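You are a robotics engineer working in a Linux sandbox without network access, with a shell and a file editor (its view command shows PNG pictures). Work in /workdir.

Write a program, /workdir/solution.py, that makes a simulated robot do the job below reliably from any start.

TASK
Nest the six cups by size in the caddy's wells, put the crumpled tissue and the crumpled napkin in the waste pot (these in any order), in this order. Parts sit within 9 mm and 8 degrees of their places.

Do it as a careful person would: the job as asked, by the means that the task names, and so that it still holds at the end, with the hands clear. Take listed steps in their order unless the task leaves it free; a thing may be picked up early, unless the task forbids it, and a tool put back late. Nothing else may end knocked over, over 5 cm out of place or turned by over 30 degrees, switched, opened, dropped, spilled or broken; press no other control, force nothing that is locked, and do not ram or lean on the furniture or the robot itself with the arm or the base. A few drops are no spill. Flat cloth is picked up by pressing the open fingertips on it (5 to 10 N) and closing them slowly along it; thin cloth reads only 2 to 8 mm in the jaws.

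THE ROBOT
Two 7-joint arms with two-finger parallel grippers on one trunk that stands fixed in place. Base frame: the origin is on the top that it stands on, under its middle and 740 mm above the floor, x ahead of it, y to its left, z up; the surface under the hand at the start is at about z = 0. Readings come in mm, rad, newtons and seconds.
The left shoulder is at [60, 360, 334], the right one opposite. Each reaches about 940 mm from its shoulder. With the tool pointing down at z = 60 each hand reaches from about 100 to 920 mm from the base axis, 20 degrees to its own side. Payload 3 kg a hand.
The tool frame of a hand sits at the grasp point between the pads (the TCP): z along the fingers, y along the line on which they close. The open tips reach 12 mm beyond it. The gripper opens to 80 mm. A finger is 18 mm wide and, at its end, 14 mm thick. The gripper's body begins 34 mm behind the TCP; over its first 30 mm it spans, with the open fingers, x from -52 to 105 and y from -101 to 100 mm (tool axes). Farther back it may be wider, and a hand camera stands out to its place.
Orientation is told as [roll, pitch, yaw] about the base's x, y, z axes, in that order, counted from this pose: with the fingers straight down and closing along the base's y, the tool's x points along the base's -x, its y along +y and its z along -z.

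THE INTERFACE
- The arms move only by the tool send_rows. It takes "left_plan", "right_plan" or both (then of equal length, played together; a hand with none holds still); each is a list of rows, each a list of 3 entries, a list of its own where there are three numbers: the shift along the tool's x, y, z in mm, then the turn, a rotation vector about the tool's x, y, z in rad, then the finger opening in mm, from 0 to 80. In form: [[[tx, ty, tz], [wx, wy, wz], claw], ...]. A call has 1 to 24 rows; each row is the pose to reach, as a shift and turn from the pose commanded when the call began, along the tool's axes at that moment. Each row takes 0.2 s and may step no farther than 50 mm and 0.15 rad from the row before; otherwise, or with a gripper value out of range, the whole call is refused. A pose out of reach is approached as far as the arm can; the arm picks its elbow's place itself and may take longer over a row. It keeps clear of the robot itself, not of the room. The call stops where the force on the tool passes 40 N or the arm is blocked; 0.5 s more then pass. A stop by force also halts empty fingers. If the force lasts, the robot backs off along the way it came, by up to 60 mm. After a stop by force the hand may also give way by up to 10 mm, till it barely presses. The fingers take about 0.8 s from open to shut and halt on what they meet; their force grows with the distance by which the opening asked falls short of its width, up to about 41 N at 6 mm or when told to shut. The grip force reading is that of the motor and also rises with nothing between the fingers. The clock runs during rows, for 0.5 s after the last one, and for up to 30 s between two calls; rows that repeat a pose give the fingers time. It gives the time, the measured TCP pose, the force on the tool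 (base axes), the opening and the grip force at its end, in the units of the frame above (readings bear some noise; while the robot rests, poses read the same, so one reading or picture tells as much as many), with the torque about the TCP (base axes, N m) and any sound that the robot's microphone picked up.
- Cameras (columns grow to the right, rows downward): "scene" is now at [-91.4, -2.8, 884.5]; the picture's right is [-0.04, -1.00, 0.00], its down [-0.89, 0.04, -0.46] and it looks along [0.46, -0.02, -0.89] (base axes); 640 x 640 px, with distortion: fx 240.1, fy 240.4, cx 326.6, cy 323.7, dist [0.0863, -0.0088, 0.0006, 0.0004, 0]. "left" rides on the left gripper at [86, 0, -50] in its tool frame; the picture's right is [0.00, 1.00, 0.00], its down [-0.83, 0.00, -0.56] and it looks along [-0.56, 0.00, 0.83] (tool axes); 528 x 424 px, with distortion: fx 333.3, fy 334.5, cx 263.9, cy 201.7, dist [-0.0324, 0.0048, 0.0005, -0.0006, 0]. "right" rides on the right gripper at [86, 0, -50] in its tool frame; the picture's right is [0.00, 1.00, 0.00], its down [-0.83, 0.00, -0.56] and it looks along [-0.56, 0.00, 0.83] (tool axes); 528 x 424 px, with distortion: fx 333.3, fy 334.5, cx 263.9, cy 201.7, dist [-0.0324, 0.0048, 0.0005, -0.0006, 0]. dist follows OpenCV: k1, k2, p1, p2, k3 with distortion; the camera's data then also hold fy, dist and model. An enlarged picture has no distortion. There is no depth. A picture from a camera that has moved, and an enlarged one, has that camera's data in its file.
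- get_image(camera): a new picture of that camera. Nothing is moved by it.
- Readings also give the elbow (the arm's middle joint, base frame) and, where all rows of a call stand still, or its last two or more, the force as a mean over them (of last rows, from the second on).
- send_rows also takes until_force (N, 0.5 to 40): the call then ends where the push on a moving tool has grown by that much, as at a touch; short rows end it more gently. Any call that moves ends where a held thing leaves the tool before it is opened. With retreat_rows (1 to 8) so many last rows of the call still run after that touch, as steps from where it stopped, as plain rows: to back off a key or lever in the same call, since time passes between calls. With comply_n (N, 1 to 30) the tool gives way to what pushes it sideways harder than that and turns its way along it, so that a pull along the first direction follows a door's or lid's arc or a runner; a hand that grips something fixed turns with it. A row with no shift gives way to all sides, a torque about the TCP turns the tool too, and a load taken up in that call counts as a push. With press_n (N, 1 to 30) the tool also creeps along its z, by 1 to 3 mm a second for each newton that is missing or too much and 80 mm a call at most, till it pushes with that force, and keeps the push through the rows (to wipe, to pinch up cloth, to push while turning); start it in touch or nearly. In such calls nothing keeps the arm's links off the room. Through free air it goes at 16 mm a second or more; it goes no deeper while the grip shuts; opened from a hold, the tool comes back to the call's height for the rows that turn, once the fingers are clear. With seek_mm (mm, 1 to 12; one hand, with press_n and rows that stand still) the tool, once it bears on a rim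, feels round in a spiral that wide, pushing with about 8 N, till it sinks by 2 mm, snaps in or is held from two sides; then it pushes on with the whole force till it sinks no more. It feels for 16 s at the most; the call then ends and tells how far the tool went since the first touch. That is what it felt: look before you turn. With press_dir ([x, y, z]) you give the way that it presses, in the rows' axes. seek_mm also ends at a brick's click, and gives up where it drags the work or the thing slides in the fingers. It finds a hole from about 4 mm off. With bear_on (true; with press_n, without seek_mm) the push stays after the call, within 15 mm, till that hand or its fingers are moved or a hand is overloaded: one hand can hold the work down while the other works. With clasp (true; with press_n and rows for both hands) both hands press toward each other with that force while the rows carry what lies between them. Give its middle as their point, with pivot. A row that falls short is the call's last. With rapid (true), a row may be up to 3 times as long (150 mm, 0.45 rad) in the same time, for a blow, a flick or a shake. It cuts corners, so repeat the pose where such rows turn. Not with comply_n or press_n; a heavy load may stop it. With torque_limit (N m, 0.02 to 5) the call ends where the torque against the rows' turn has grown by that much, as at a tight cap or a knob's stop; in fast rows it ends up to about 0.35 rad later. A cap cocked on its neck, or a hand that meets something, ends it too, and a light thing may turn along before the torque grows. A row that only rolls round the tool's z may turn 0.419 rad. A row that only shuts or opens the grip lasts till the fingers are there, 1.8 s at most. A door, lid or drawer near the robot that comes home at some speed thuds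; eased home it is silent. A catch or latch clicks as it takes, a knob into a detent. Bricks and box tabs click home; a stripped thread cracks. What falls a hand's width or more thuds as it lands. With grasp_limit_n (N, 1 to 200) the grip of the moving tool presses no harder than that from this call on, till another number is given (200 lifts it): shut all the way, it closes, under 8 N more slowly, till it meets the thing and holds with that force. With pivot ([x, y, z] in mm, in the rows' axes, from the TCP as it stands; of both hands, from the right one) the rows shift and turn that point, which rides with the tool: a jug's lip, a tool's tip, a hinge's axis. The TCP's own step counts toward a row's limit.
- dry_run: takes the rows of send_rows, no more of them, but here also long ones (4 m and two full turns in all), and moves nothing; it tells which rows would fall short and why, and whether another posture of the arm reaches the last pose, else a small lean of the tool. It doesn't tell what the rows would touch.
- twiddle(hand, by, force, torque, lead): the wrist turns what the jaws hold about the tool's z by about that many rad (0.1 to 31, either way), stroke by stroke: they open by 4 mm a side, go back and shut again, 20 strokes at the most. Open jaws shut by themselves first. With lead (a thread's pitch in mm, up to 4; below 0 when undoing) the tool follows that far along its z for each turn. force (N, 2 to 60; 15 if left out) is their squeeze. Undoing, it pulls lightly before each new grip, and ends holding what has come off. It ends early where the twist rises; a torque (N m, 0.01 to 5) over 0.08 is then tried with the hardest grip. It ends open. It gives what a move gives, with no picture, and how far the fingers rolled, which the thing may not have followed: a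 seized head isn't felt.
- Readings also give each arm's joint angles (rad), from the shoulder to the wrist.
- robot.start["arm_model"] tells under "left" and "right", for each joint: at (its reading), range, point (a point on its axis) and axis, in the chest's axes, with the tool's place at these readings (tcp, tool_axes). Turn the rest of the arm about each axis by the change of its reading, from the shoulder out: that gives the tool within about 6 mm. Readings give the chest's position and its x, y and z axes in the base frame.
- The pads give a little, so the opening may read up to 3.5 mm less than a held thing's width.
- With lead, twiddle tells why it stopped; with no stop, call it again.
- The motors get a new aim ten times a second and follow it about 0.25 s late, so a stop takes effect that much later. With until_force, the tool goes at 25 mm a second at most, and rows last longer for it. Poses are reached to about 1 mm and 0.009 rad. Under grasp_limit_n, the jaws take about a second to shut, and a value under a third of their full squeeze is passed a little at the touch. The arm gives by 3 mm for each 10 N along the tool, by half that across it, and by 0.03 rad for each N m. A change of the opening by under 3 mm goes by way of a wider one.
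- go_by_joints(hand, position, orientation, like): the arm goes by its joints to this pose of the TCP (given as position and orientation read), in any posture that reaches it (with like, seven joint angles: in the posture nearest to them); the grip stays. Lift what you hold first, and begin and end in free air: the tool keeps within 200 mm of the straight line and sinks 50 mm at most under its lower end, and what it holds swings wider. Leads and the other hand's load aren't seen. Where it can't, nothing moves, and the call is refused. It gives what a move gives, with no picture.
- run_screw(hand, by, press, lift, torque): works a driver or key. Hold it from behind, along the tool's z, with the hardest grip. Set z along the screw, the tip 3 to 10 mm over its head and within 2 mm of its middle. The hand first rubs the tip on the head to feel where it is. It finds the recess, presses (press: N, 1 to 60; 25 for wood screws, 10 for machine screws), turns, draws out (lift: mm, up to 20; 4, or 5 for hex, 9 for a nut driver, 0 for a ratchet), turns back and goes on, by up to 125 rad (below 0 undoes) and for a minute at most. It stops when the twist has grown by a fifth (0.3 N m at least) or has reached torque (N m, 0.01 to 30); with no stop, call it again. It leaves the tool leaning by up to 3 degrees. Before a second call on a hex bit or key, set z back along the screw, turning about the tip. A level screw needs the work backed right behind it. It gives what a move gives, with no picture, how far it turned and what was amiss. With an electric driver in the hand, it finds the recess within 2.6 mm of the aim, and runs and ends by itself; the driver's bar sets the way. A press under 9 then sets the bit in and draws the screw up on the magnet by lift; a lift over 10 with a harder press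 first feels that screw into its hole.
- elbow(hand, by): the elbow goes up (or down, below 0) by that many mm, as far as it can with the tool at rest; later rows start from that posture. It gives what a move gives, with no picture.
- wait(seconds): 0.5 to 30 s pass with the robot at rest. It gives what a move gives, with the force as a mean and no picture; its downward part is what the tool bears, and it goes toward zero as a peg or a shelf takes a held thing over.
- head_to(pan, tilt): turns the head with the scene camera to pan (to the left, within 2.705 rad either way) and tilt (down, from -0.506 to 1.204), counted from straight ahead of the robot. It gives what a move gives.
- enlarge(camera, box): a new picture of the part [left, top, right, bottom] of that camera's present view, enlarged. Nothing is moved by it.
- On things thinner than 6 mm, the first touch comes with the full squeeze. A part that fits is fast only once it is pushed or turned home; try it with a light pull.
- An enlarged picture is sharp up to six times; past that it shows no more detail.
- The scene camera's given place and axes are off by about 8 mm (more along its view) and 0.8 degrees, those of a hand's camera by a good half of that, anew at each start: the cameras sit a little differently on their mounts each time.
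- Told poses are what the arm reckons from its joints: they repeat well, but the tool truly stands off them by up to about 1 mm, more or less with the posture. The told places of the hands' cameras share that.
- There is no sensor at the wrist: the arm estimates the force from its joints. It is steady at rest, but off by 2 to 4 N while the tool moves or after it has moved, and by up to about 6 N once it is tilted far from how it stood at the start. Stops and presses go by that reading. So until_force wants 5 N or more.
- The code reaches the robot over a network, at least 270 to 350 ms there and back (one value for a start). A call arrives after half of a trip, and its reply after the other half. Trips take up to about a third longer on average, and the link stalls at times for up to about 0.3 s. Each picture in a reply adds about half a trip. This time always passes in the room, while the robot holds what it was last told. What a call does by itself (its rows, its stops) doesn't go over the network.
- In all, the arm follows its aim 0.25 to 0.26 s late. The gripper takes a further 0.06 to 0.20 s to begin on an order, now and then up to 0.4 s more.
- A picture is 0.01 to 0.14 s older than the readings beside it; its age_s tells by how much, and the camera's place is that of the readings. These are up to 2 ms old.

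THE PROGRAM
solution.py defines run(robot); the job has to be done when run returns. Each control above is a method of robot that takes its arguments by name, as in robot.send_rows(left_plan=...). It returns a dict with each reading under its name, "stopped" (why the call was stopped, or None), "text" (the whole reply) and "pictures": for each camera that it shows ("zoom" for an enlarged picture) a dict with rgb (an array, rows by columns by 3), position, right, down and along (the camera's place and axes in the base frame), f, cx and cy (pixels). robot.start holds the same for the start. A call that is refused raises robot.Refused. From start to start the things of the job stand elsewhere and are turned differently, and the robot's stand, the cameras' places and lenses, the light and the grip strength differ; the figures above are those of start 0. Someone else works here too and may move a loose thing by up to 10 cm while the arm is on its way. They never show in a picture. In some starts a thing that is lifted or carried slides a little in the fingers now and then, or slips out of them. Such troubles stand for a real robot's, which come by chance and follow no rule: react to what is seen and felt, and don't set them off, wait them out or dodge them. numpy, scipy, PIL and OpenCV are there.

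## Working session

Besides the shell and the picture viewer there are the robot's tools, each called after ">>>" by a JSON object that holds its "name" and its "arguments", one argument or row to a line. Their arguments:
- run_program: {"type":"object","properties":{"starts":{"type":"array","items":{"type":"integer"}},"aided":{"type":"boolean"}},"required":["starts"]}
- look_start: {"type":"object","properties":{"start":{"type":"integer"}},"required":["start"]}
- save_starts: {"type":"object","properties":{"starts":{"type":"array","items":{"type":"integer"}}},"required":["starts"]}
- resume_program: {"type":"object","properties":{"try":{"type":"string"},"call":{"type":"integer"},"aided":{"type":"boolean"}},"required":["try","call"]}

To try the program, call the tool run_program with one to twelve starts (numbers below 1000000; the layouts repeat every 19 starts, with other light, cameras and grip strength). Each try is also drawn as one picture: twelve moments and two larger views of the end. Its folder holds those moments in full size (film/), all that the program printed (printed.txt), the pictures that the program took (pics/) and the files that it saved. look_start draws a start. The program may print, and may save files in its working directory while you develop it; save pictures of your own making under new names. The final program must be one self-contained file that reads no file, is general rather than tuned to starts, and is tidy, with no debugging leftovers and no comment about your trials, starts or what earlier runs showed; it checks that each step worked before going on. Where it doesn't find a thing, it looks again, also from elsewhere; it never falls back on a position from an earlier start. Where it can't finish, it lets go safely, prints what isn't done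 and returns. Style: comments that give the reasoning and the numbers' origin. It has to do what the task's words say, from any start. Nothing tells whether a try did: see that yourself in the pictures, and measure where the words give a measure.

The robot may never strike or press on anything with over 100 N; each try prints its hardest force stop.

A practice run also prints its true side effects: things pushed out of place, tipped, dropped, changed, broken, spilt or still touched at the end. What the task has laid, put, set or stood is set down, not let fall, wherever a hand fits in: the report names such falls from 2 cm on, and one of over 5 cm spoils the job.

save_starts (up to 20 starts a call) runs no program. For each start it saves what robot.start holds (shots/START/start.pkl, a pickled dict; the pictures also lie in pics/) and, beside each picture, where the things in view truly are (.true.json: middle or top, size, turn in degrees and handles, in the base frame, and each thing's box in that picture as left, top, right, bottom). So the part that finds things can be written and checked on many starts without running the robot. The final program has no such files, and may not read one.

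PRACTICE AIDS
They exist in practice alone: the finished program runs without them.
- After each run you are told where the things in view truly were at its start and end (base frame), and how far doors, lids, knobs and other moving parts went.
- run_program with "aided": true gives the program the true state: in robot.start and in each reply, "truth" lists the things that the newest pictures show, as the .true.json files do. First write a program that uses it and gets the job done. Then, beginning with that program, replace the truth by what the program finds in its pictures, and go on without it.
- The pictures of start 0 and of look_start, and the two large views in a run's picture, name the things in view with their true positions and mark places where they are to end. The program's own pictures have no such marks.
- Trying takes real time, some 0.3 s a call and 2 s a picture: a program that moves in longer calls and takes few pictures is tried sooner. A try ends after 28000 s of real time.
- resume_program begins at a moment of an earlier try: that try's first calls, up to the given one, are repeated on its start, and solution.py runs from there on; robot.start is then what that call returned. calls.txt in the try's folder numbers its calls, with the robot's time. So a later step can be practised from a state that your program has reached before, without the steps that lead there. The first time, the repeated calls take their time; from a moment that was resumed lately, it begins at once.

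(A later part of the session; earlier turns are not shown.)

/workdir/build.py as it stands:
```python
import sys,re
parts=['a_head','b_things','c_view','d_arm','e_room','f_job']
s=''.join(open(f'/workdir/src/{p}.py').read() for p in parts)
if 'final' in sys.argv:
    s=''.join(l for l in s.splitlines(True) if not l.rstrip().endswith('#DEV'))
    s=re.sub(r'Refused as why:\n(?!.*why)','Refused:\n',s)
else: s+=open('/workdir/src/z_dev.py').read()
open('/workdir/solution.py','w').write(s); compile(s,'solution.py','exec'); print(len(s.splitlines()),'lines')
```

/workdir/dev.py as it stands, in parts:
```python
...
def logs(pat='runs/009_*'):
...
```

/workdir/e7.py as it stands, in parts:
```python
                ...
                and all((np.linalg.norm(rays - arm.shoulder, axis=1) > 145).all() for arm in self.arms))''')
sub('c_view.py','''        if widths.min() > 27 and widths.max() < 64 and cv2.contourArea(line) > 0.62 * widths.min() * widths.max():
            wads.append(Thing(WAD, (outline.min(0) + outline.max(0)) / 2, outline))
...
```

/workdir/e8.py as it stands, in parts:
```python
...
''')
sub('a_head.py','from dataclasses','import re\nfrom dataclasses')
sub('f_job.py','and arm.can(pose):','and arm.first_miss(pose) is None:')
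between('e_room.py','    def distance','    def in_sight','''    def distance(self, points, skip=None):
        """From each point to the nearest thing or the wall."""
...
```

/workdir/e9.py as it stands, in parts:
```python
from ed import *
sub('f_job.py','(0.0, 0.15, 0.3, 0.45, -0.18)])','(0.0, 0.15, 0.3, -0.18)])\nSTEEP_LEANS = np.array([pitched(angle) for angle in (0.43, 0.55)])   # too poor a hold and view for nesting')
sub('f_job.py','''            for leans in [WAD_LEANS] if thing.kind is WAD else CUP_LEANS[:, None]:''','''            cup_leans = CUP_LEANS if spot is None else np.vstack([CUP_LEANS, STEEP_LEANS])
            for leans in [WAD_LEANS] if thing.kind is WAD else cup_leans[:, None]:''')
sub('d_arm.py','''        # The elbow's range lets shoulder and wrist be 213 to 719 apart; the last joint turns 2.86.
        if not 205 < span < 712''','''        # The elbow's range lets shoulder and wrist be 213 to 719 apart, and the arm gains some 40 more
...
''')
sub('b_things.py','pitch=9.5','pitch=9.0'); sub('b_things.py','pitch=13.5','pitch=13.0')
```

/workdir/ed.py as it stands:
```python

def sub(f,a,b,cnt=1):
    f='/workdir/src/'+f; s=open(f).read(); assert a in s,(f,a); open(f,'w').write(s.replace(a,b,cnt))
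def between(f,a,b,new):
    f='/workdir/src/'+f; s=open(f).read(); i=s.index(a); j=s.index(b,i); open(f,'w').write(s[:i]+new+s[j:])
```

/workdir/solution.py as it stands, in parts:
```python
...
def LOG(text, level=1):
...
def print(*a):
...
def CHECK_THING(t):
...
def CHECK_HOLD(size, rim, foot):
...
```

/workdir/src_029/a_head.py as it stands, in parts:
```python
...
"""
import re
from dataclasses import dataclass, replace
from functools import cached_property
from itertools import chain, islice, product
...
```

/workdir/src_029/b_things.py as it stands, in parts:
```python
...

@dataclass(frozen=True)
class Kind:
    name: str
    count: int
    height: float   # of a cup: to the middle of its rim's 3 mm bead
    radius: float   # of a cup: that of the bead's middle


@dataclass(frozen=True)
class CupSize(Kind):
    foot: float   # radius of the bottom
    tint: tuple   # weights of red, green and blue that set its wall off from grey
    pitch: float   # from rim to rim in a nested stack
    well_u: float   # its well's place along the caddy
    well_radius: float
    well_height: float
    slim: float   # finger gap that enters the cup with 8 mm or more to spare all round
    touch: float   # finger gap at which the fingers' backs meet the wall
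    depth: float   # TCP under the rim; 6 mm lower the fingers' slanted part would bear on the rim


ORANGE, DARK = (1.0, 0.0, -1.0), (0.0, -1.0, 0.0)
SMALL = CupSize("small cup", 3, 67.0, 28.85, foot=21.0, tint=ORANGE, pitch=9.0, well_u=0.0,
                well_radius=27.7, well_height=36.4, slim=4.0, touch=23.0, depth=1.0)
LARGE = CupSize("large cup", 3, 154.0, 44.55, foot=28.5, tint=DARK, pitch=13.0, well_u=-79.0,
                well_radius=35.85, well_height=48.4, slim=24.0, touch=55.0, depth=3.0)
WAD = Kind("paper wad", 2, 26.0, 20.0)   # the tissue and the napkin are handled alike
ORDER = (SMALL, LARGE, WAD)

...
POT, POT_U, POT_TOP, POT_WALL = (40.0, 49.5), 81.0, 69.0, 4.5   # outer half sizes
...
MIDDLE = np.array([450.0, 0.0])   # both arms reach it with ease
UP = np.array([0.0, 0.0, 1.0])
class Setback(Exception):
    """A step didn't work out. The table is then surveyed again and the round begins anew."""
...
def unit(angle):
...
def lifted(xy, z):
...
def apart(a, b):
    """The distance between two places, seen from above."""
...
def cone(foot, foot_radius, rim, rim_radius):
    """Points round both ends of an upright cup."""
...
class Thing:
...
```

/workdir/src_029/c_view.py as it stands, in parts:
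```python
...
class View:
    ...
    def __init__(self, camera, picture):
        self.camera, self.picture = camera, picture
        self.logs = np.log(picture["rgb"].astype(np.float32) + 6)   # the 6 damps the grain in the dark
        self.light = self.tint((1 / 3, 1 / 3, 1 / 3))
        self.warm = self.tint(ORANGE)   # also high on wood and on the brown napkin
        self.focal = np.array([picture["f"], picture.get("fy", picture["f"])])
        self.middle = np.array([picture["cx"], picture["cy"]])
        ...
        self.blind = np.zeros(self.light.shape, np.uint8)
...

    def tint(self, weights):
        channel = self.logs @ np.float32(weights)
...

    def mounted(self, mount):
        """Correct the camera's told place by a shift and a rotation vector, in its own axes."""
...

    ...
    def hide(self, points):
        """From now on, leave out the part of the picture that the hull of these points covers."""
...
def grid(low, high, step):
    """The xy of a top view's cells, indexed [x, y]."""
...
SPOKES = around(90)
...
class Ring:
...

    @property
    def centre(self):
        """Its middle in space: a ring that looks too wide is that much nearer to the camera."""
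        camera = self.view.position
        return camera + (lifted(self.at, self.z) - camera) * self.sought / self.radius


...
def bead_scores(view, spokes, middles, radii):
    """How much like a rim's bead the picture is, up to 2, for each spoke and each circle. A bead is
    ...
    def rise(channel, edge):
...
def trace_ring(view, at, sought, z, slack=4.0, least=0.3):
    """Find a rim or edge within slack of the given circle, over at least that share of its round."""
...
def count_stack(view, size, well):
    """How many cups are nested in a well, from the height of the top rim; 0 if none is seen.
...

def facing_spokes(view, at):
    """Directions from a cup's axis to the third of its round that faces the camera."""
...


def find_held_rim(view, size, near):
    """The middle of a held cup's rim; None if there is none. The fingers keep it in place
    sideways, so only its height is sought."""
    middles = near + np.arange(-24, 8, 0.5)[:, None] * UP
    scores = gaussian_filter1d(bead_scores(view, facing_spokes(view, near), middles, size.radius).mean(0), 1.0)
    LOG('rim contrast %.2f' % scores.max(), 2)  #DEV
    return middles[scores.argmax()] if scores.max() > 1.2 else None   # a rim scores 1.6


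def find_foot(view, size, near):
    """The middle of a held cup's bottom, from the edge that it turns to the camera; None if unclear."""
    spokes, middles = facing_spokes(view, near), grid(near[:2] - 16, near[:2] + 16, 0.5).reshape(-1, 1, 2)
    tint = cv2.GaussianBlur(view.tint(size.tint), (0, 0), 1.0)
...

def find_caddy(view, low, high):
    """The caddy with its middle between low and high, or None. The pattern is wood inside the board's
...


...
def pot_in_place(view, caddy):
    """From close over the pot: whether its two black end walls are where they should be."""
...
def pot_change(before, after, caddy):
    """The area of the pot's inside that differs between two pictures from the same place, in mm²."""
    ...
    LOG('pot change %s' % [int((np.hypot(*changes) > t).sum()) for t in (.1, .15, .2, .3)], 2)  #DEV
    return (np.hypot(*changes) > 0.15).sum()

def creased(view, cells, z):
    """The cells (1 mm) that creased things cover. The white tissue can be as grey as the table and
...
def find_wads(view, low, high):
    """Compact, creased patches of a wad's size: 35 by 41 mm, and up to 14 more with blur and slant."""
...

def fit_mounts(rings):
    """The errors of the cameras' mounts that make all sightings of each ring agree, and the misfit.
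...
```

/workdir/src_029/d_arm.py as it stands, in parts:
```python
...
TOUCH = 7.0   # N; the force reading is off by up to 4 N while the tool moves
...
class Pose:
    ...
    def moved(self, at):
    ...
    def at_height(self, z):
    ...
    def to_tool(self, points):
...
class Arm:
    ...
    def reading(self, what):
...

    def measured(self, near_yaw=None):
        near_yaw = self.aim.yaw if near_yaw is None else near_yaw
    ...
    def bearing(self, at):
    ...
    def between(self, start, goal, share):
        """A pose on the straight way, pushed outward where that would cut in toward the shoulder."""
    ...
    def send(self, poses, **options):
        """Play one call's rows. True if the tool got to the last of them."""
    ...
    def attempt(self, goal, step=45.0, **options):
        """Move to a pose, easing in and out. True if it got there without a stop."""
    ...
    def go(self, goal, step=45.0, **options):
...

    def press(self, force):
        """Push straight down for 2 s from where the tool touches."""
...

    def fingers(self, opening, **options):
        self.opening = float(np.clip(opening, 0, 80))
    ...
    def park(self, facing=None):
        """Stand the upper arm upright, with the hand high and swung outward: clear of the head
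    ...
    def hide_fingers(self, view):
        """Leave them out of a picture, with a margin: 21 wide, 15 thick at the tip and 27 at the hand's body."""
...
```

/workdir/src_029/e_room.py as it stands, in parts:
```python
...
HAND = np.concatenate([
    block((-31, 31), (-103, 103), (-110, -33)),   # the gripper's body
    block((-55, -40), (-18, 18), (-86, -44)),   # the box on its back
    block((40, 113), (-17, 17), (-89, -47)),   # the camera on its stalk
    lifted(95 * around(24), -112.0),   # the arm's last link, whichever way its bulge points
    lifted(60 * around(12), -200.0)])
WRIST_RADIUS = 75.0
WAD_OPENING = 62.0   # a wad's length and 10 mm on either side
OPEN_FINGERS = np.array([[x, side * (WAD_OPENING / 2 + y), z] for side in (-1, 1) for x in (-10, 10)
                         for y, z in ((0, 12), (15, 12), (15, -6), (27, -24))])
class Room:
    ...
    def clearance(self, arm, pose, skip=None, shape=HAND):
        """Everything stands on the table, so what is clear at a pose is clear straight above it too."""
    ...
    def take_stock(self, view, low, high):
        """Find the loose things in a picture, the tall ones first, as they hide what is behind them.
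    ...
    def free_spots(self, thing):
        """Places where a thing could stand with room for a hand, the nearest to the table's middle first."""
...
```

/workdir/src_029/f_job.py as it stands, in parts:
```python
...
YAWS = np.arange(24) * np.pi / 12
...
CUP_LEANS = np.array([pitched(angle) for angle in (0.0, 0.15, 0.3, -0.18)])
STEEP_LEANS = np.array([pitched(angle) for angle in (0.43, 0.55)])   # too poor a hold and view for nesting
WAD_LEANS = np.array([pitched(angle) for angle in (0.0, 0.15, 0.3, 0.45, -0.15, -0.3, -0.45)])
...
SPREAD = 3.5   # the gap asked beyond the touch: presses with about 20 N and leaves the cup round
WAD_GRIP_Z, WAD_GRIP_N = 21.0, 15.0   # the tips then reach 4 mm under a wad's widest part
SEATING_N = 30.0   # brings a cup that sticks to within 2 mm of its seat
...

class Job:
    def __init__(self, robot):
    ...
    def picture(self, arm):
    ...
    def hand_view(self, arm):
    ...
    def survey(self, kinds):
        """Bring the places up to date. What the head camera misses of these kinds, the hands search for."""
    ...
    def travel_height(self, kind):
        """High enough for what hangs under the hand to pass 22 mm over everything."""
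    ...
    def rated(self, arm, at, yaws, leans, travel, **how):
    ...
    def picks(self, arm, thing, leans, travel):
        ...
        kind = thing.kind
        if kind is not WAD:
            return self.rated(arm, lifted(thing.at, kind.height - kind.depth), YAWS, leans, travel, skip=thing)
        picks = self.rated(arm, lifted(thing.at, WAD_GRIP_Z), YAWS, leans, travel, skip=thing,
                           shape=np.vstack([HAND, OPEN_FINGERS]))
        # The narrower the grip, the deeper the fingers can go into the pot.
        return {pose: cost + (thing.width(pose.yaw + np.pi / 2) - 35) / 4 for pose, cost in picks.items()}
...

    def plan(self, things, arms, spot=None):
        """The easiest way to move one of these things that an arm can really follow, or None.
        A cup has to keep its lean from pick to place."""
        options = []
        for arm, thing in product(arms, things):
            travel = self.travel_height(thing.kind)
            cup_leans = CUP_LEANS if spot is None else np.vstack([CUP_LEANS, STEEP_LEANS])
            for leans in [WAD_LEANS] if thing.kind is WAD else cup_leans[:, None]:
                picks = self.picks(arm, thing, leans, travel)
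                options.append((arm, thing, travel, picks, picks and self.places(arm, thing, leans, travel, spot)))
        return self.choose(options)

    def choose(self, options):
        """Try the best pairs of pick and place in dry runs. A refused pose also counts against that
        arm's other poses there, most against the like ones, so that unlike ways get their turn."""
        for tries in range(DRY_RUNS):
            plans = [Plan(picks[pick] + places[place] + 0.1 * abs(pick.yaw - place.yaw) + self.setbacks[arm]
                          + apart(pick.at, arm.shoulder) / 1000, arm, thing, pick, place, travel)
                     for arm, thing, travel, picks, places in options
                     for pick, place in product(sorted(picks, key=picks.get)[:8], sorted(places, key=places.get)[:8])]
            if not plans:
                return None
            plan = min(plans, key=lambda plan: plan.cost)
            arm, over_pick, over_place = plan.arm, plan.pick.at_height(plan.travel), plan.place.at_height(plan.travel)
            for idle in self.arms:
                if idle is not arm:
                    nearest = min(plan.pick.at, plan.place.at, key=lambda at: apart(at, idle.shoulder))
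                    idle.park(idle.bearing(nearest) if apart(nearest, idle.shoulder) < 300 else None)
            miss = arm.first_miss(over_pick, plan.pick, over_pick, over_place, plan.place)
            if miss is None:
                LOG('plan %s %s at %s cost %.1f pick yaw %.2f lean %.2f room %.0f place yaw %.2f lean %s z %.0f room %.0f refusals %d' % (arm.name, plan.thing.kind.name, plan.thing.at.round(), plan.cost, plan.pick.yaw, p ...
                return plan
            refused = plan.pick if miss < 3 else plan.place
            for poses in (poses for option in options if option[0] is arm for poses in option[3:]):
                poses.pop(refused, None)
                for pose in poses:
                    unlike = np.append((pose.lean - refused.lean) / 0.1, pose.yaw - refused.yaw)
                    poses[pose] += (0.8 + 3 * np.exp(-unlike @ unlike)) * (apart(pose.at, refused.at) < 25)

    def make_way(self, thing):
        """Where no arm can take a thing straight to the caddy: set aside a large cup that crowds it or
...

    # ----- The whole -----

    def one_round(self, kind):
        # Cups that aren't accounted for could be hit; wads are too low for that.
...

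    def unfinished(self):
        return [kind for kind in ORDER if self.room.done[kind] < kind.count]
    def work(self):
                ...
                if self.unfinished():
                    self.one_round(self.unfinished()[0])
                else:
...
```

```bash
cd /workdir && cat > p1.py <<'E'
from ed import *
# things
between('b_things.py','@dataclass(frozen=True)\nclass Kind','ORDER = ','''@dataclass(frozen=True)
class Kind:
    name: str
    count: int
    height: float   # of a cup: to the middle of its rim's 3 mm bead
    radius: float   # of a cup: that of the bead's middle
    free: float   # finger gap for coming and going, with 8 mm or more to spare all round
    depth: float   # TCP under the top when taking hold


@dataclass(frozen=True)
class CupSize(Kind):
    foot: float   # radius of the bottom
    pitch: float   # from rim to rim in a nested stack
    touch: float   # finger gap at which the fingers' backs meet the wall
    well_u: float   # its well's place along the caddy
    well_radius: float
    well_height: float


# In a cup, 6 mm more depth would bring the fingers' slanted part onto the rim.
SMALL = CupSize("small cup", 3, 67.0, 28.85, free=4.0, depth=1.0, foot=21.0, pitch=9.0, touch=23.0,
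                well_u=0.0, well_radius=27.7, well_height=36.4)
LARGE = CupSize("large cup", 3, 154.0, 44.55, free=24.0, depth=3.0, foot=28.5, pitch=13.0, touch=55.0,
                well_u=-79.0, well_radius=35.85, well_height=48.4)
# The tissue and the napkin are handled alike. The fingertips reach 4 mm under their widest part.
WAD = Kind("paper wad", 2, 26.0, 20.0, free=62.0, depth=5.0)
''')
sub('a_head.py','import re\n','import re\nfrom contextlib import suppress\n')
# view
between('c_view.py','        self.logs =','        self.focal','''        logs = np.log(picture["rgb"].astype(np.float32) + 6)   # the 6 damps the grain in the dark
        light, warm = logs.mean(-1), logs[..., 0] - logs[..., 2]   # warm is high on wood, small cups and napkin
        self.light, self.warm = light - np.median(light), warm - np.median(warm)
''')
between('c_view.py','    def tint(','    def mounted','')
between('c_view.py','def facing_spokes','def find_caddy','''def find_held_rim(view, size, near):
    """The height of a held cup's rim, from the third of it that faces the camera; None if unclear.
    The fingers keep it in place sideways."""
    toward = view.position - near
    spokes = unit(np.arctan2(toward[1], toward[0]) + np.linspace(-1.05, 1.05, 21))
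    middles = near + np.arange(-24, 8, 0.5)[:, None] * UP
    scores = gaussian_filter1d(bead_scores(view, spokes, middles, size.radius).mean(0), 1.0)
    LOG('rim contrast %.2f' % scores.max(), 2)  #DEV
    return middles[scores.argmax(), 2] if scores.max() > 1.2 else None   # a rim scores 1.6


''')
sub('c_view.py','return (np.hypot(*changes) > 0.15).sum()','return (np.hypot(*changes) > 0.2).sum()')
sub('c_view.py','def fit_mounts','''def find_again(view, thing):
    """A thing that is still about where it was, else None. Less evidence has to do than for finding it:
    near the hand a rim is shaded and partly hidden, and a wad's shadow may join its patch."""
    kind = thing.kind
    if kind is WAD:
        for wad in find_wads(view, thing.at - 70, thing.at + 70):
            if apart(wad.at, thing.at) < 15:
                return wad
        cells = grid(thing.at - 110, thing.at + 110, 1.0)
        core = creased(view, cells, WAD.height / 2)[np.linalg.norm(cells - thing.at, axis=-1) < 13]
        LOG('wad core %.2f' % core.mean(), 2)  #DEV
        return thing if core.mean() > 0.8 else None
    shown = view.shown(lifted(thing.at + kind.radius * SPOKES, kind.height))
    ring = trace_ring(view, thing.at, kind.radius, kind.height, 6.0, max(0.2, 0.55 * shown))
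    LOG('ring again %s of %.2f' % (ring and (round(ring.share, 2), round(ring.radius, 1)), shown), 2)  #DEV
    return ring and Thing(kind, ring.at)


def fit_mounts''')
# arm
sub('d_arm.py','''    def measured(self''','''    @property
    def holding(self):
        """Whether something keeps the fingers from the gap that they were told."""
        return abs(self.gap - self.opening) > 1

    def measured(self''')
between('d_arm.py','    def press(','    def fingers','''    def carry(self, goal, step=35.0):
        self.go(goal, step)
        if not self.holding:
            raise Setback(f"the {self.name} hand has lost what it held")

    def lower(self, goal):
        """Move over a pose, then down to it, stopping at a touch. Returns how far it stopped short."""
        self.go(goal.at_height(self.aim.at[2]), step=25.0)
        self.attempt(goal, step=20.0, until_force=TOUCH)
        return self.measured().at[2] - goal.at[2]

    def press(self, force):
        """Push straight down for 2 s from where the tool touches. Then take the load off, or the arm,
        which gives by 0.3 mm a newton, would spring down once the fingers let go."""
        self.send([self.aim] * 10, press_n=force, press_dir=self.aim.to_tool(self.aim.at - UP).tolist())
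        rest = self.measured()
        self.aim = rest.at_height(rest.at[2] - 0.3 * self.reading("force")[2])
        self.attempt(rest)

''')
# room
sub('e_room.py','WAD_OPENING = 62.0   # a wad\'s length and 10 mm on either side\n','')
sub('e_room.py','WAD_OPENING / 2','WAD.free / 2')
# job
between('f_job.py','WAD_GRIP_Z, WAD_GRIP_N','class Job','''WAD_GRIP_N = 15.0   # holds a wad without flattening it
SEATING_N = 30.0   # brings a large cup that sticks to within 2 mm of its seat
DRY_RUNS = 24   # for one plan
ROUNDS, PATIENCE = 40, 7   # rounds in all, and failed ones in a row, before giving up


@dataclass
class Plan:
    cost: float
    arm: Arm
    thing: Thing
    pick: Pose
    place: Pose
    travel: float   # the TCP's height on the way
    spot: np.ndarray   # where on the table the thing is to go; None for the caddy


@dataclass
class Hold:
    """How a cup hangs on the fingers."""
    size: CupSize
    hang: float   # from the TCP down to its foot
    rim: float   # from its foot up to where the camera sees its rim, up to 4 mm off; None if unseen


''')
sub('f_job.py','''        if kind is not WAD:
            return self.rated(arm, lifted(thing.at, kind.height - kind.depth), YAWS, leans, travel, skip=thing)
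        picks = self.rated(arm, lifted(thing.at, WAD_GRIP_Z), YAWS, leans, travel, skip=thing,
                           shape=np.vstack([HAND, OPEN_FINGERS]))
''','''        at = lifted(thing.at, kind.height - kind.depth)
        if kind is not WAD:
            return self.rated(arm, at, YAWS, leans, travel, skip=thing)
        picks = self.rated(arm, at, YAWS, leans, travel, skip=thing, shape=np.vstack([HAND, OPEN_FINGERS]))
''')
between('f_job.py','    def plan(self','    # ----- The whole','''    def plan(self, things, arms, spot=None):
        """The easiest way to move one of these things that an arm can really follow, or None.
        A cup has to keep its lean from pick to place."""
        options = []
        for arm, thing in product(arms, things):
            travel = self.travel_height(thing.kind)
            cup_leans = CUP_LEANS if spot is None else np.vstack([CUP_LEANS, STEEP_LEANS])
            for leans in [WAD_LEANS] if thing.kind is WAD else cup_leans[:, None]:
                picks = self.picks(arm, thing, leans, travel)
                options.append((arm, thing, travel, picks, picks and self.places(arm, thing, leans, travel, spot)))
        return self.choose(options, spot)

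    def first_miss(self, plan):
        """Park the other arm, and dry-run a plan: the pick or place that the arm can't follow, else None."""
        arm, (idle,) = plan.arm, set(self.arms) - {plan.arm}
        nearest = min(plan.pick.at, plan.place.at, key=lambda at: apart(at, idle.shoulder))
        idle.park(idle.bearing(nearest) if apart(nearest, idle.shoulder) < 300 else None)
        # The other arm halts a real move some 10 mm sooner than a dry run, so poses are tried nearer to it.
        # A plan from the parked pose needs 5 mm more, to leave room for mending it on the way.
        margin = 15.0 if arm.facing is None else 20.0
        pick, place = (pose.moved(pose.at - lifted(margin * unit(idle.bearing(pose.at)), 0.0))
                       if apart(pose.at, idle.shoulder) < 400 else pose for pose in (plan.pick, plan.place))
        over_pick, over_place = pick.at_height(plan.travel), place.at_height(plan.travel)
        miss = arm.first_miss(over_pick, pick, over_pick, over_place, place)
        return None if miss is None else plan.pick if miss < 3 else plan.place

    def choose(self, options, spot):
        """Try the best pairs of pick and place in dry runs. A refused pose also counts against that
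        arm's other poses there, most against the like ones, so that unlike ways get their turn."""
        for tries in range(DRY_RUNS):
            plans = [Plan(picks[pick] + places[place] + 0.1 * abs(pick.yaw - place.yaw) + self.setbacks[arm]
                          + apart(pick.at, arm.shoulder) / 1000, arm, thing, pick, place, travel, spot)
                     for arm, thing, travel, picks, places in options
                     for pick, place in product(sorted(picks, key=picks.get)[:8], sorted(places, key=places.get)[:8])]
            if not plans:
                return None
            plan = min(plans, key=lambda plan: plan.cost)
            refused = self.first_miss(plan)
            if refused is None:
                LOG('plan %s %s at %s cost %.1f pick yaw %.2f lean %.2f room %.0f place yaw %.2f lean %s z %.0f room %.0f refusals %d spot %s' % (plan.arm.name, plan.thing.kind.name, plan.thing.at.round(), plan.cost, plan.pick.yaw, plan.pick.lean[1], self.room.clearance(plan.arm, plan.pick, plan.thing), plan.place.yaw, plan.place.lean[:2].round(2), plan.place.at[2], self.room.clearance(plan.arm, plan.place, plan.thing), tries, spot))  #DEV
                return plan
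            for poses in (poses for option in options if option[0] is plan.arm for poses in option[3:]):
                poses.pop(refused, None)
                for pose in poses:
                    unlike = np.append((pose.lean - refused.lean) / 0.1, pose.yaw - refused.yaw)
                    poses[pose] += (0.8 + 3 * np.exp(-unlike @ unlike)) * (apart(pose.at, refused.at) < 25)

    def onward(self, plan, spot):
        """With the thing in hand: rise, and mend the plan to end on a spot of the table, else in the caddy."""
        arm = plan.arm
        arm.rise(plan.travel)
        leans = WAD_LEANS if plan.thing.kind is WAD else [plan.pick.lean]
        places = self.places(arm, plan.thing, leans, plan.travel, spot)
        onward = self.choose([(arm, plan.thing, plan.travel, {arm.aim: 0.0}, places)], spot)
        if onward is None:
            raise Setback(f"the {arm.name} arm has no clear way to set the {plan.thing.kind.name} down")
        return replace(plan, place=onward.place, spot=spot)

    def make_way(self, things):
        """A plan that makes one of these things easier to take to the caddy, or None: set aside a large
        cup that crowds it or its well, or else set the thing itself down where both arms reach it."""
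        for thing in things:
            ends = [thing.at, self.room.caddy.place(SMALL.well_u)]
            crowding = [cup for cup in self.room.things(LARGE)
                        if thing.kind is SMALL and min(apart(cup.at, end) for end in ends) < 160]
            for mover in crowding + [thing] * (apart(thing.at, MIDDLE) > 130):
                for spot in self.room.free_spots(mover)[:6:2]:
                    plan = self.plan([mover], self.arms, spot)
                    if plan:
                        return plan

    # ----- Taking hold -----

    def confirm(self, arm, thing, neighbours=False):
        """Look for a thing where it was. Someone may have moved it, or a neighbour, meanwhile."""
        view, room = self.hand_view(arm), self.room
        room.loose.remove(thing)
        again = find_again(view, thing)
        if neighbours:
            room.take_stock(view, thing.at - 160, thing.at + 160)
        for new in room.things(thing.kind):
            if apart(new.at, thing.at) < 20:
                CHECK_THING(new)  #DEV
                return new
        if again is None:
            raise Setback(f"the {thing.kind.name} is no longer where it was")
        room.loose.append(again)
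        CHECK_THING(again)  #DEV
        return again

    def approach(self, plan):
        """Come down until the fingertips are 14 mm over a wad or 28 over a cup, looking on the way.
        Returns the plan, with the thing's place as seen from there."""
        arm, kind = plan.arm, plan.thing.kind
        arm.opening = kind.free
        over = plan.pick.at_height(plan.travel)
        arm.go(over)
        if over.lean[1] < 0:   # what is straight under the hand would then be out of the picture
            back = (plan.travel - kind.height) * np.tan(over.lean[1]) * unit(over.yaw)
            arm.attempt(over.moved(over.at + lifted(back, 0.0)))
        thing = self.confirm(arm, plan.thing, neighbours=True)
        if kind is WAD or self.room.clearance(arm, plan.pick, thing) < 6:   # only now is a wad's width well seen
            plan = self.plan([thing], [arm], plan.spot)
            if plan is None:
                raise Setback(f"there is no room round the {kind.name}")
        arm.go(plan.pick.moved(lifted(thing.at, plan.travel)))
        arm.go(plan.pick.moved(lifted(thing.at, kind.height + (26 if kind is WAD else 40))), step=25.0)
        thing = self.confirm(arm, thing)
        return replace(plan, thing=thing, pick=plan.pick.moved(lifted(thing.at, plan.pick.at[2])))

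    def see_hold(self, arm, hold):
        """See how far the cup has slid down the fingers.
        Returns the hold, and the picture with cup and fingers left out."""
        size, tcp, view = hold.size, arm.measured().at, self.picture(arm)
        rim = tcp + ((hold.rim or size.height) - hold.hang) * UP
        seen = hold.rim and find_held_rim(view, size, rim)
        LOG('hold slid %s gap %.1f' % (seen and round(rim[2] - seen, 1), arm.gap), 2)  #DEV
        if seen and abs(rim[2] - seen) > 2:   # less is the measurement's own scatter
            hold, rim = replace(hold, hang=hold.hang + rim[2] - seen), lifted(rim[:2], seen)
        CHECK_HOLD(size, tcp + (size.height - hold.hang) * UP, tcp - hold.hang * UP)  #DEV
        view.hide(cone(tcp - hold.hang * UP, size.foot + 1.5, rim, size.radius + 3))
        return hold, arm.hide_fingers(view)

    def pick_cup(self, plan):
        arm, size = plan.arm, plan.thing.kind
        if arm.lower(plan.pick) > 3:
            raise Setback(f"the fingers met something over the {size.name}")
        arm.fingers(size.touch + SPREAD)
        if not arm.holding:
            raise Setback(f"the fingers are not in the {size.name}")
        # The spread fingers have centred the cup on themselves; it still stands on the table.
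        # At a steep lean the camera is right over the rim's near side, and can't tell its height.
        pose, steep = arm.measured(), plan.pick.lean[1] >= STEEP_LEANS[0, 1]
        rim = None if steep else find_held_rim(self.picture(arm), size, lifted(pose.at[:2], size.height))
        LOG('spread gap %.1f bias %s' % (arm.gap, rim and rim - size.height), 2)  #DEV
        hold = Hold(size, pose.at[2], rim if rim and abs(rim - size.height) < 7 else None)
        # The next look is taken just off the table, where a poor hold would do no harm.
        arm.carry(pose.at_height(pose.at[2] + 15), step=10.0)
        hold, _ = self.see_hold(arm, hold)
        if hold.hang > pose.at[2] + 5:
            arm.lower(plan.pick)
            raise Setback(f"the {size.name} slides off the fingers")
        return hold

    def pick_wad(self, plan):
        arm = plan.arm
        if arm.lower(plan.pick) > 4:
            raise Setback("the fingers met something beside the wad")
        arm.fingers(0.0, grasp_limit_n=WAD_GRIP_N)
        LOG('wad gap %.1f' % arm.gap, 2)  #DEV
        # Through its middle a wad reads 32 or more. Squeezed out to one side, it would catch on the pot's edge.
        if arm.gap < 28 or "left the tool" in (arm.reply["stopped"] or ""):
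            raise Setback("the wad is not well in the jaws")

    # ----- Setting down -----

    def see_mouth(self, view, size, near):
        """The middle of the ring that the cup is to enter. None if the caddy has been moved."""
        radius, top = self.room.mouth(size)
        ring = trace_ring(view, near, radius, top, 6.0)
        LOG('mouth %s' % (ring and (ring.at.round(1), (ring.at - near).round(1), round(ring.radius - radius, 2), round(ring.share, 2)),), 2)  #DEV
        if ring and abs(ring.radius - radius) < 1.5:
            return ring.at

    def refind_caddy(self, plan):
        """With a thing in hand: find the caddy again, and a pose for setting the thing down in it."""
        room = self.room
        plan.arm.rise(plan.travel)
        room.caddy = find_caddy(self.hand_view(plan.arm), room.caddy.at - 130, room.caddy.at + 130) or room.caddy
        return self.onward(plan, None)

    def nest(self, plan, hold):
        """Carry a held cup to just over its well or stack, and seat it there."""
        arm, size, room = plan.arm, hold.size, self.room
        for _ in range(3):
            arm.carry(plan.place.at_height(plan.travel))
            hold, view = self.see_hold(arm, hold)
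            mouth = self.see_mouth(view, size, room.caddy.place(size.well_u))
            if mouth is not None:
                arm.carry(plan.place.moved(lifted(mouth, room.mouth(size)[1] + 12 + hold.hang)), step=25.0)
                # From here the cup hides half of the mouth, so this look only tells that it is still there.
                hold, view = self.see_hold(arm, hold)
                again = self.see_mouth(view, size, mouth)
                if again is not None and apart(again, mouth) < 4:
                    return self.seat(arm, size, plan.place.moved(lifted(mouth, room.seat(size) + hold.hang)))
            plan = self.refind_caddy(plan)
        raise Setback(f"the place for the {size.name} is not to be seen")

    def seat(self, arm, size, home):
        """Lower the cup home by touch, let go, and check that the stack has grown by one nested cup."""
        room = self.room
        # Aiming 1 mm under the seat keeps the push small, though a stop comes 0.25 s late.
        short = arm.lower(home.at_height(home.at[2] - 1))
        LOG('seated short %.1f force %s' % (short, arm.reading('force')), 2)  #DEV
        if short > 14:   # on the well's edge it would be 22, on a rim 57
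            raise Setback(f"the {size.name} doesn't go into its place")
        # The walls rub before a cup is home: by up to 3 mm a small one, which does no harm, and 5 a large one.
        if size is LARGE and short > 5:
            arm.press(SEATING_N)
            LOG('pressed to %.1f force %s' % (arm.measured().at[2] - home.at[2] + 1, arm.reading('force')), 2)  #DEV
        arm.fingers(size.free)
        arm.go(arm.aim.at_height(room.seat(size) + size.height + 90), step=25.0)
        if count_stack(self.hand_view(arm), size, room.caddy.place(size.well_u)) != room.done[size] + 1:
            raise Setback(f"the {size.name} isn't seen in its stack")
        room.done[size] += 1

    def bin(self, plan):
        """Carry a held wad to just over the pot, and put it in."""
        arm = plan.arm
        for _ in range(3):
            arm.carry(plan.place.at_height(plan.travel))
            plan = self.refind_caddy(plan)
            arm.carry(plan.place.at_height(plan.travel))
            before = self.picture(arm)
            arm.carry(plan.place.at_height(POT_TOP + 40), step=25.0)
            if pot_in_place(self.hand_view(arm), self.room.caddy):
                return self.leave_in_pot(plan, before)
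        raise Setback("the waste pot is not to be seen")

    def leave_in_pot(self, plan, before):
        """Lower the wad as far as the fingers fit, let go, and check that it has stayed in the pot."""
        arm, room = plan.arm, self.room
        # A finger is 14.5 thick up to 6 behind the TCP and then gains 0.66 a mm. Opened by 4, both
        # have to fit the pot's 90 with 4 to spare, or they would wedge and lift the caddy.
        slim, spare = POT_TOP - 6, (86 - 4 - arm.gap) / 2 - 14.5
        short = arm.lower(plan.place.at_height(max(plan.place.at[2], slim - max(spare, 0) / 0.66)))
        LOG('pot gap %.1f z %.1f short %.1f' % (arm.gap, arm.aim.at[2], short))  #DEV
        if short > 3 and arm.aim.at[2] > POT_TOP:   # lower down, the wad under the TCP is surely inside
            raise Setback("the wad has caught on the pot's edge")
        arm.fingers(arm.gap + 4)
        arm.rise(slim + 1)
        arm.fingers(52.0)   # with only their slim ends in the pot, the fingers can clear the wad's creases
        arm.go(plan.place.at_height(plan.travel), step=20.0)
        change = pot_change(before, self.picture(arm), room.caddy)
        arm.fingers(0.0, grasp_limit_n=WAD_GRIP_N)
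        if arm.holding or change < 400:   # a wad covers 1000 mm²
            raise Setback("the wad hasn't stayed in the pot")
        room.done[WAD] += 1

    def set_down(self, plan):
        """Set a held thing down on the table."""
        arm, place = plan.arm, plan.place
        arm.carry(place.at_height(plan.travel))
        arm.carry(place.at_height(place.at[2] + 25), step=25.0)
        if arm.lower(place.at_height(place.at[2] - 1)) > 13:   # a thing can't have slid by more
            raise Setback(f"something is under the {plan.thing.kind.name}")
        arm.fingers(plan.thing.kind.free)
        self.room.loose.append(replace(plan.thing, at=plan.spot))

    def put_back(self, plan):
        """After a setback, get rid of what is still in the hand: where it was, else on a free spot,
        and at worst on whatever is straight below."""
        arm = plan.arm
        for spot in [plan.thing.at, *self.room.free_spots(plan.thing)[:6:2]]:
            with suppress(Setback):
                if arm.holding:
                    self.set_down(self.onward(plan, spot))
            if arm.opening == plan.thing.kind.free:
                return
        if arm.holding:
            arm.lower(arm.aim.at_height(plan.pick.at[2]))
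            arm.fingers(plan.thing.kind.free)

    def move(self, plan):
        """Pick a thing up and take it where the plan says. Whatever happens, the hand ends empty."""
        arm, kind = plan.arm, plan.thing.kind
        try:
            hold = self.pick_wad(plan) if kind is WAD else self.pick_cup(plan)
        except Setback:
            arm.fingers(kind.free)
            raise
        self.room.loose.remove(plan.thing)
        try:
            arm.carry(arm.aim.at_height(plan.travel), step=30.0)
            if plan.spot is not None:
                self.set_down(plan)
            elif kind is WAD:
                self.bin(plan)
            else:
                self.nest(plan, hold)
        except Setback:
            LOG('carry setback: %s' % (__import__('sys').exc_info()[1],))  #DEV
            self.doubt = kind is not WAD
            self.put_back(plan)
            raise

''')
between('f_job.py','    def one_round','    def unfinished','''    def one_round(self, kind, failures):
        # Cups that aren't accounted for could be hit; wads are too low for that.
        self.survey({SMALL, LARGE, kind})
        things = self.room.things(kind)
        if not things:
            raise Setback(f"no further {kind.name} is to be seen")
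        # What has gone wrong twice in a row may well go better from another place.
        plan = (failures in (2, 4) and self.make_way(things)) or self.plan(things, self.arms) or self.make_way(things)
        if plan is None:
            raise Setback(f"no arm has a clear way to a {kind.name}")
        try:
            self.move(self.approach(plan))
        except Setback:
            self.setbacks[plan.arm] += 0.3   # in time the other arm gets a turn
            raise

''')
sub('f_job.py','self.one_round(self.unfinished()[0])','self.one_round(self.unfinished()[0], failures)')
E
python3 p1.py && python3 build.py && python3 -m pyflakes solution.py 2>&1 | head; grep -n "slim\b\|WAD_OPENING\|WAD_GRIP_Z\|self.lower" src/*.py | cut -c1-150; cat x_plan.py
```

```text
1429 lines
python3.13: No module named pyflakes
src/d_arm.py:210:        wide housing can be turned to show its slim side toward the heading `facing`."""
src/f_job.py:428:        slim, spare = POT_TOP - 6, (86 - 4 - arm.gap) / 2 - 14.5
src/f_job.py:429:        short = arm.lower(plan.place.at_height(max(plan.place.at[2], slim - max(spare, 0) / 0.66)))
src/f_job.py:434:        arm.rise(slim + 1)
src/f_job.py:435:        arm.fingers(52.0)   # with only their slim ends in the pot, the fingers can clear the wad's creases

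LAY = [[('caddy', 268.0, 17.0, -105.0), ('small', 232.0, -232.0, 120.0), ('small', 483.0, 203.0, -9.0), ('small', 417.0, -82.0, -69.0), ('large', 273.0, 249.0, 168.0), ('large', 445.0, 329.0, 38.0), ('large', 427.0, -258.0, -11.0), ('tissue', 282.0, -323.0, 74.0), ('waste', 247.0, -61.0, -105.0), ('napkin', 263.0, 416.0, -51.0)], [('caddy', 325.0, -100.0, -90.0), ('small', 167.0, -220.0, 20.0), ('small', 591.0, -97.0, 71.0), ('small', 444.0, -240.0, -76.0), ('large', 163.0, 124.0, -160.0), ('large', 533.0, 105.0, 142.0), ('large', 340.0, -310.0, -84.0), ('tissue', 310.0, -413.0, 25.0), ('waste', 325.0, -181.0, -90.0), ('napkin', 298.0, 326.0, 133.0)], [('caddy', 314.0, -122.0, -94.0), ('small', 191.0, -242.0, -31.0), ('small', 532.0, -53.0, 80.0), ('small', 442.0, -85.0, -173.0), ('large', 208.0, 155.0, 44.0), ('large', 475.0, 122.0, 106.0), ('large', 488.0, -292.0, 83.0), ('tissue', 352.0, -359.0, -58.0), ('waste', 308.0, -203.0, -94.0), ('napkin', 387.0, 287.0, -100.0)], [('caddy', 278.0, -61.0, -103.0), ('small', 356.0, -318.0, 103.0), ('small', 419.0, -111.0, 69.0), ('small', 525.0, -75.0, -83.0), ('large', 130.0, 159.0, -41.0), ('large', 473.0, 106.0, -110.0), ('large', 502.0, -288.0, -4.0), ('tissue', 263.0, -433.0, 112.0), ('waste', 260.0, -140.0, -103.0), ('napkin', 401.0, 310.0, 35.0)], [('caddy', 312.0, -26.0, -114.0), ('small', 111.0, -125.0, 1.0), ('small', 557.0, -3.0, -108.0), ('small', 513.0, -135.0, 75.0), ('large', 132.0, 98.0, 74.0), ('large', 502.0, 182.0, -177.0), ('large', 394.0, -298.0, -29.0), ('tissue', 256.0, -205.0, -140.0), ('waste', 279.0, -100.0, -114.0), ('napkin', 233.0, 301.0, -124.0)], [('caddy', 186.0, -82.0, -176.0), ('small', 110.0, -220.0, 123.0), ('small', 388.0, -30.0, -132.0), ('small', 459.0, -134.0, 111.0), ('large', 294.0, 131.0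, -64.0), ('large', 484.0, 158.0, 151.0), ('large', 354.0, -257.0, 164.0), ('tissue', 210.0, -266.0, 164.0), ('waste', 105.0, -87.0, -176.0), ('napkin', 215.0, 268.0, 54.0)], [('caddy', 321.0, -12.0, 64.0), ('small', 122.0, -90.0, 176.0), ('small', 513.0, 49.0, -127.0), ('small', 486.0, -134.0, 34.0), ('large', 106.0, 141.0, -134.0), ('large', 577.0, 172.0, 170.0), ('large', 332.0, -246.0, 146.0), ('tissue', 456.0, -302.0, 78.0), ('waste', 357.0, 61.0, 64.0), ('napkin', 314.0, 346.0, -117.0)], [('caddy', 283.0, 4.0, -94.0), ('small', 164.0, -144.0, -69.0), ('small', 427.0, -52.0, -99.0), ('small', 531.0, -14.0, -152.0), ('large', 198.0, 239.0, -61.0), ('large', 631.0, 148.0, -40.0), ('large', 434.0, -255.0, -18.0), ('tissue', 287.0, -258.0, -148.0), ('waste', 277.0, -76.0, -94.0), ('napkin', 509.0, 236.0, 122.0)], [('caddy', 263.0, 58.0, -88.0), ('small', 272.0, -239.0, -179.0), ('small', 413.0, 139.0, -71.0), ('small', 408.0, -85.0, 35.0), ('large', 229.0, 326.0, -122.0), ('large', 471.0, 274.0, -89.0), ('large', 392.0, -212.0, 92.0), ('tissue', 258.0, -335.0, 167.0), ('waste', 266.0, -23.0, -88.0), ('napkin', 360.0, 298.0, 112.0)], [('caddy', 227.0, -39.0, -94.0), ('small', 246.0, -251.0, 82.0), ('small', 599.0, 18.0, -10.0), ('small', 395.0, -7.0, -177.0), ('large', 331.0, 190.0, 168.0), ('large', 516.0, 264.0, 152.0), ('large', 417.0, -206.0, -99.0), ('tissue', 378.0, -348.0, 72.0), ('waste', 222.0, -119.0, -94.0), ('napkin', 366.0, 322.0, 118.0)], [('caddy', 366.0, -40.0, -87.0), ('small', 343.0, -313.0, 10.0), ('small', 552.0, 0.0, 81.0), ('small', 542.0, -96.0, 168.0), ('large', 206.0, 187.0, 51.0), ('large', 544.0, 176.0, -158.0), ('large', 471.0, -281.0, 58.0), ('tissue', 211.0, -308.0, -74.0), ('waste', 370.0, -121.0, -87.0), ('napkin', 405.0, 281.0, -145.0)],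 [('caddy', 293.0, 50.0, -93.0), ('small', 151.0, -154.0, 28.0), ('small', 477.0, 50.0, 132.0), ('small', 495.0, -171.0, 106.0), ('large', 355.0, 306.0, -111.0), ('large', 579.0, 200.0, -122.0), ('large', 384.0, -171.0, 95.0), ('tissue', 435.0, -353.0, 149.0), ('waste', 289.0, -31.0, -93.0), ('napkin', 344.0, 429.0, -90.0)], [('caddy', 260.0, -37.0, 42.0), ('small', 182.0, -237.0, 68.0), ('small', 600.0, 14.0, 149.0), ('small', 478.0, 11.0, -113.0), ('large', 195.0, 250.0, 151.0), ('large', 346.0, 179.0, -163.0), ('large', 364.0, -316.0, 149.0), ('tissue', 232.0, -329.0, -153.0), ('waste', 319.0, 18.0, 42.0), ('napkin', 426.0, 335.0, -103.0)], [('caddy', 269.0, 72.0, -82.0), ('small', 296.0, -134.0, -157.0), ('small', 582.0, 77.0, -138.0), ('small', 467.0, -5.0, -154.0), ('large', 217.0, 298.0, -127.0), ('large', 517.0, 225.0, 176.0), ('large', 506.0, -152.0, -30.0), ('tissue', 302.0, -294.0, 112.0), ('waste', 280.0, -8.0, -82.0), ('napkin', 387.0, 411.0, -141.0)], [('caddy', 231.0, -133.0, -36.0), ('small', 224.0, -341.0, 109.0), ('small', 469.0, -69.0, -145.0), ('small', 569.0, -144.0, 97.0), ('large', 329.0, 111.0, -176.0), ('large', 570.0, 113.0, -99.0), ('large', 443.0, -308.0, 109.0), ('tissue', 437.0, -421.0, 63.0), ('waste', 296.0, -181.0, -36.0), ('napkin', 356.0, 299.0, -36.0)], [('caddy', 201.0, 43.0, 22.0), ('small', 189.0, -162.0, -175.0), ('small', 531.0, 61.0, 26.0), ('small', 425.0, -2.0, -105.0), ('large', 292.0, 288.0, -108.0), ('large', 511.0, 219.0, -83.0), ('large', 465.0, -253.0, 67.0), ('tissue', 193.0, -263.0, 140.0), ('waste', 276.0, 73.0, 22.0), ('napkin', 322.0, 447.0, -49.0)], [('caddy', 329.0, -171.0, 27.0), ('small', 223.0, -368.0, -145.0), ('small', 549.0, -47.0, -104.0), ('small', 555.0, -155.0, 136.0), ('large', 316.0, 115.0, 143.0), ('large',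 463.0, 85.0, -92.0), ('large', 464.0, -359.0, 18.0), ('tissue', 342.0, -318.0, 76.0), ('waste', 402.0, -135.0, 27.0), ('napkin', 278.0, 326.0, 128.0)], [('caddy', 250.0, -13.0, -90.0), ('small', 264.0, -269.0, -131.0), ('small', 389.0, 78.0, 80.0), ('small', 426.0, -93.0, -105.0), ('large', 143.0, 216.0, -38.0), ('large', 280.0, 220.0, -88.0), ('large', 390.0, -243.0, 144.0), ('tissue', 404.0, -361.0, 156.0), ('waste', 250.0, -94.0, -90.0), ('napkin', 457.0, 344.0, -39.0)], [('caddy', 338.0, -95.0, -92.0), ('small', 212.0, -207.0, 157.0), ('small', 475.0, -57.0, 112.0), ('small', 496.0, -241.0, 142.0), ('large', 317.0, 146.0, -74.0), ('large', 631.0, -39.0, 22.0), ('large', 481.0, -393.0, -49.0), ('tissue', 316.0, -350.0, 171.0), ('waste', 336.0, -176.0, -92.0), ('napkin', 276.0, 315.0, 140.0)]]
def run(robot):
    import time
    robot = SPY(robot); job = Job(robot); room = job.room
    for arm in job.arms: arm.park()
    x0 = round(robot.start['truth'][0]['centre'][0]) if robot.start.get('truth') else 0
    first = [i for i, l in enumerate(LAY) if any(abs(o.get('centre', [0])[0] - l[0][1]) < 1 and abs(o['centre'][1] - l[0][2]) < 1 for o in robot.start['truth'] if 'caddy' in o['name'])][0]
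    for L in range(first, 19, 6):
        lay = LAY[L]; room.caddy = Caddy(np.array(lay[0][1:3]), np.radians(lay[0][3])); room.done = dict.fromkeys(ORDER, 0)
        room.loose = [Thing({'small': SMALL, 'large': LARGE}.get(n, WAD), np.array([x, y]), np.array([x, y]) + 19 * around(12)) for n, x, y, _ in lay if n not in ('caddy', 'waste')]
        LOG('LAYOUT %d' % L); t0 = time.time()
        for _ in range(12):
            if not job.unfinished(): break
            kind = job.unfinished()[0]; things = room.things(kind)
            plan = job.plan(things, job.arms)
            if plan is None:
                try: plan, spot = job.make_way(things[0])
                except Setback as why: LOG('FAIL %s %s' % (why, things[0].at)); room.loose.remove(things[0]); room.done[kind] += 1; continue
                LOG('ASIDE to %s' % spot); plan.thing.outline = None if plan.thing.outline is None else plan.thing.outline + spot - plan.thing.at; plan.thing.at = spot
            else: room.loose.remove(plan.thing); room.done[kind] += 1
        LOG('took %.0f s' % (time.time() - t0))
```

```bash
cd /workdir && python3 - <<'E'
from ed import *
sub('f_job.py','arm.rise(slim + 1)','arm.rise(slim + 3)')
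E
python3 build.py && cat > lint.py <<'E'
import ast,builtins,sys,re
s=open('/workdir/solution.py').read(); t=ast.parse(s)
defs=set(dir(builtins))
for n in ast.walk(t):
    if isinstance(n,(ast.FunctionDef,ast.ClassDef)): defs.add(n.name)
    elif isinstance(n,ast.Name) and not isinstance(n.ctx,ast.Load): defs.add(n.id)
    elif isinstance(n,ast.arg): defs.add(n.arg)
    elif isinstance(n,ast.alias): defs.add((n.asname or n.name).split('.')[0])
    elif isinstance(n,ast.ExceptHandler) and n.name: defs.add(n.name)
print('undefined',{n.id for n in ast.walk(t) if isinstance(n,ast.Name) and n.id not in defs})
print('unused',[d for d in defs-set(dir(builtins)) if len(re.findall(r'\b%s\b'%d,s))<2])
attrs={n.attr for n in ast.walk(t) if isinstance(n,ast.Attribute) and isinstance(n.value,ast.Name) and n.value.id in('self','arm','room','size','kind','plan','hold','view','thing','idle')}
known=defs|{n.attr for n in ast.walk(t) if isinstance(n,ast.Attribute) and not isinstance(n.ctx,ast.Load)}
print('attrs',attrs-known); print('longest',max(len(l) for l in s.splitlines() if '#DEV' not in l))
E
python3 lint.py
```

```text
1429 lines
undefined set()
unused ['__getattr__']
attrs set()
longest 257
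```

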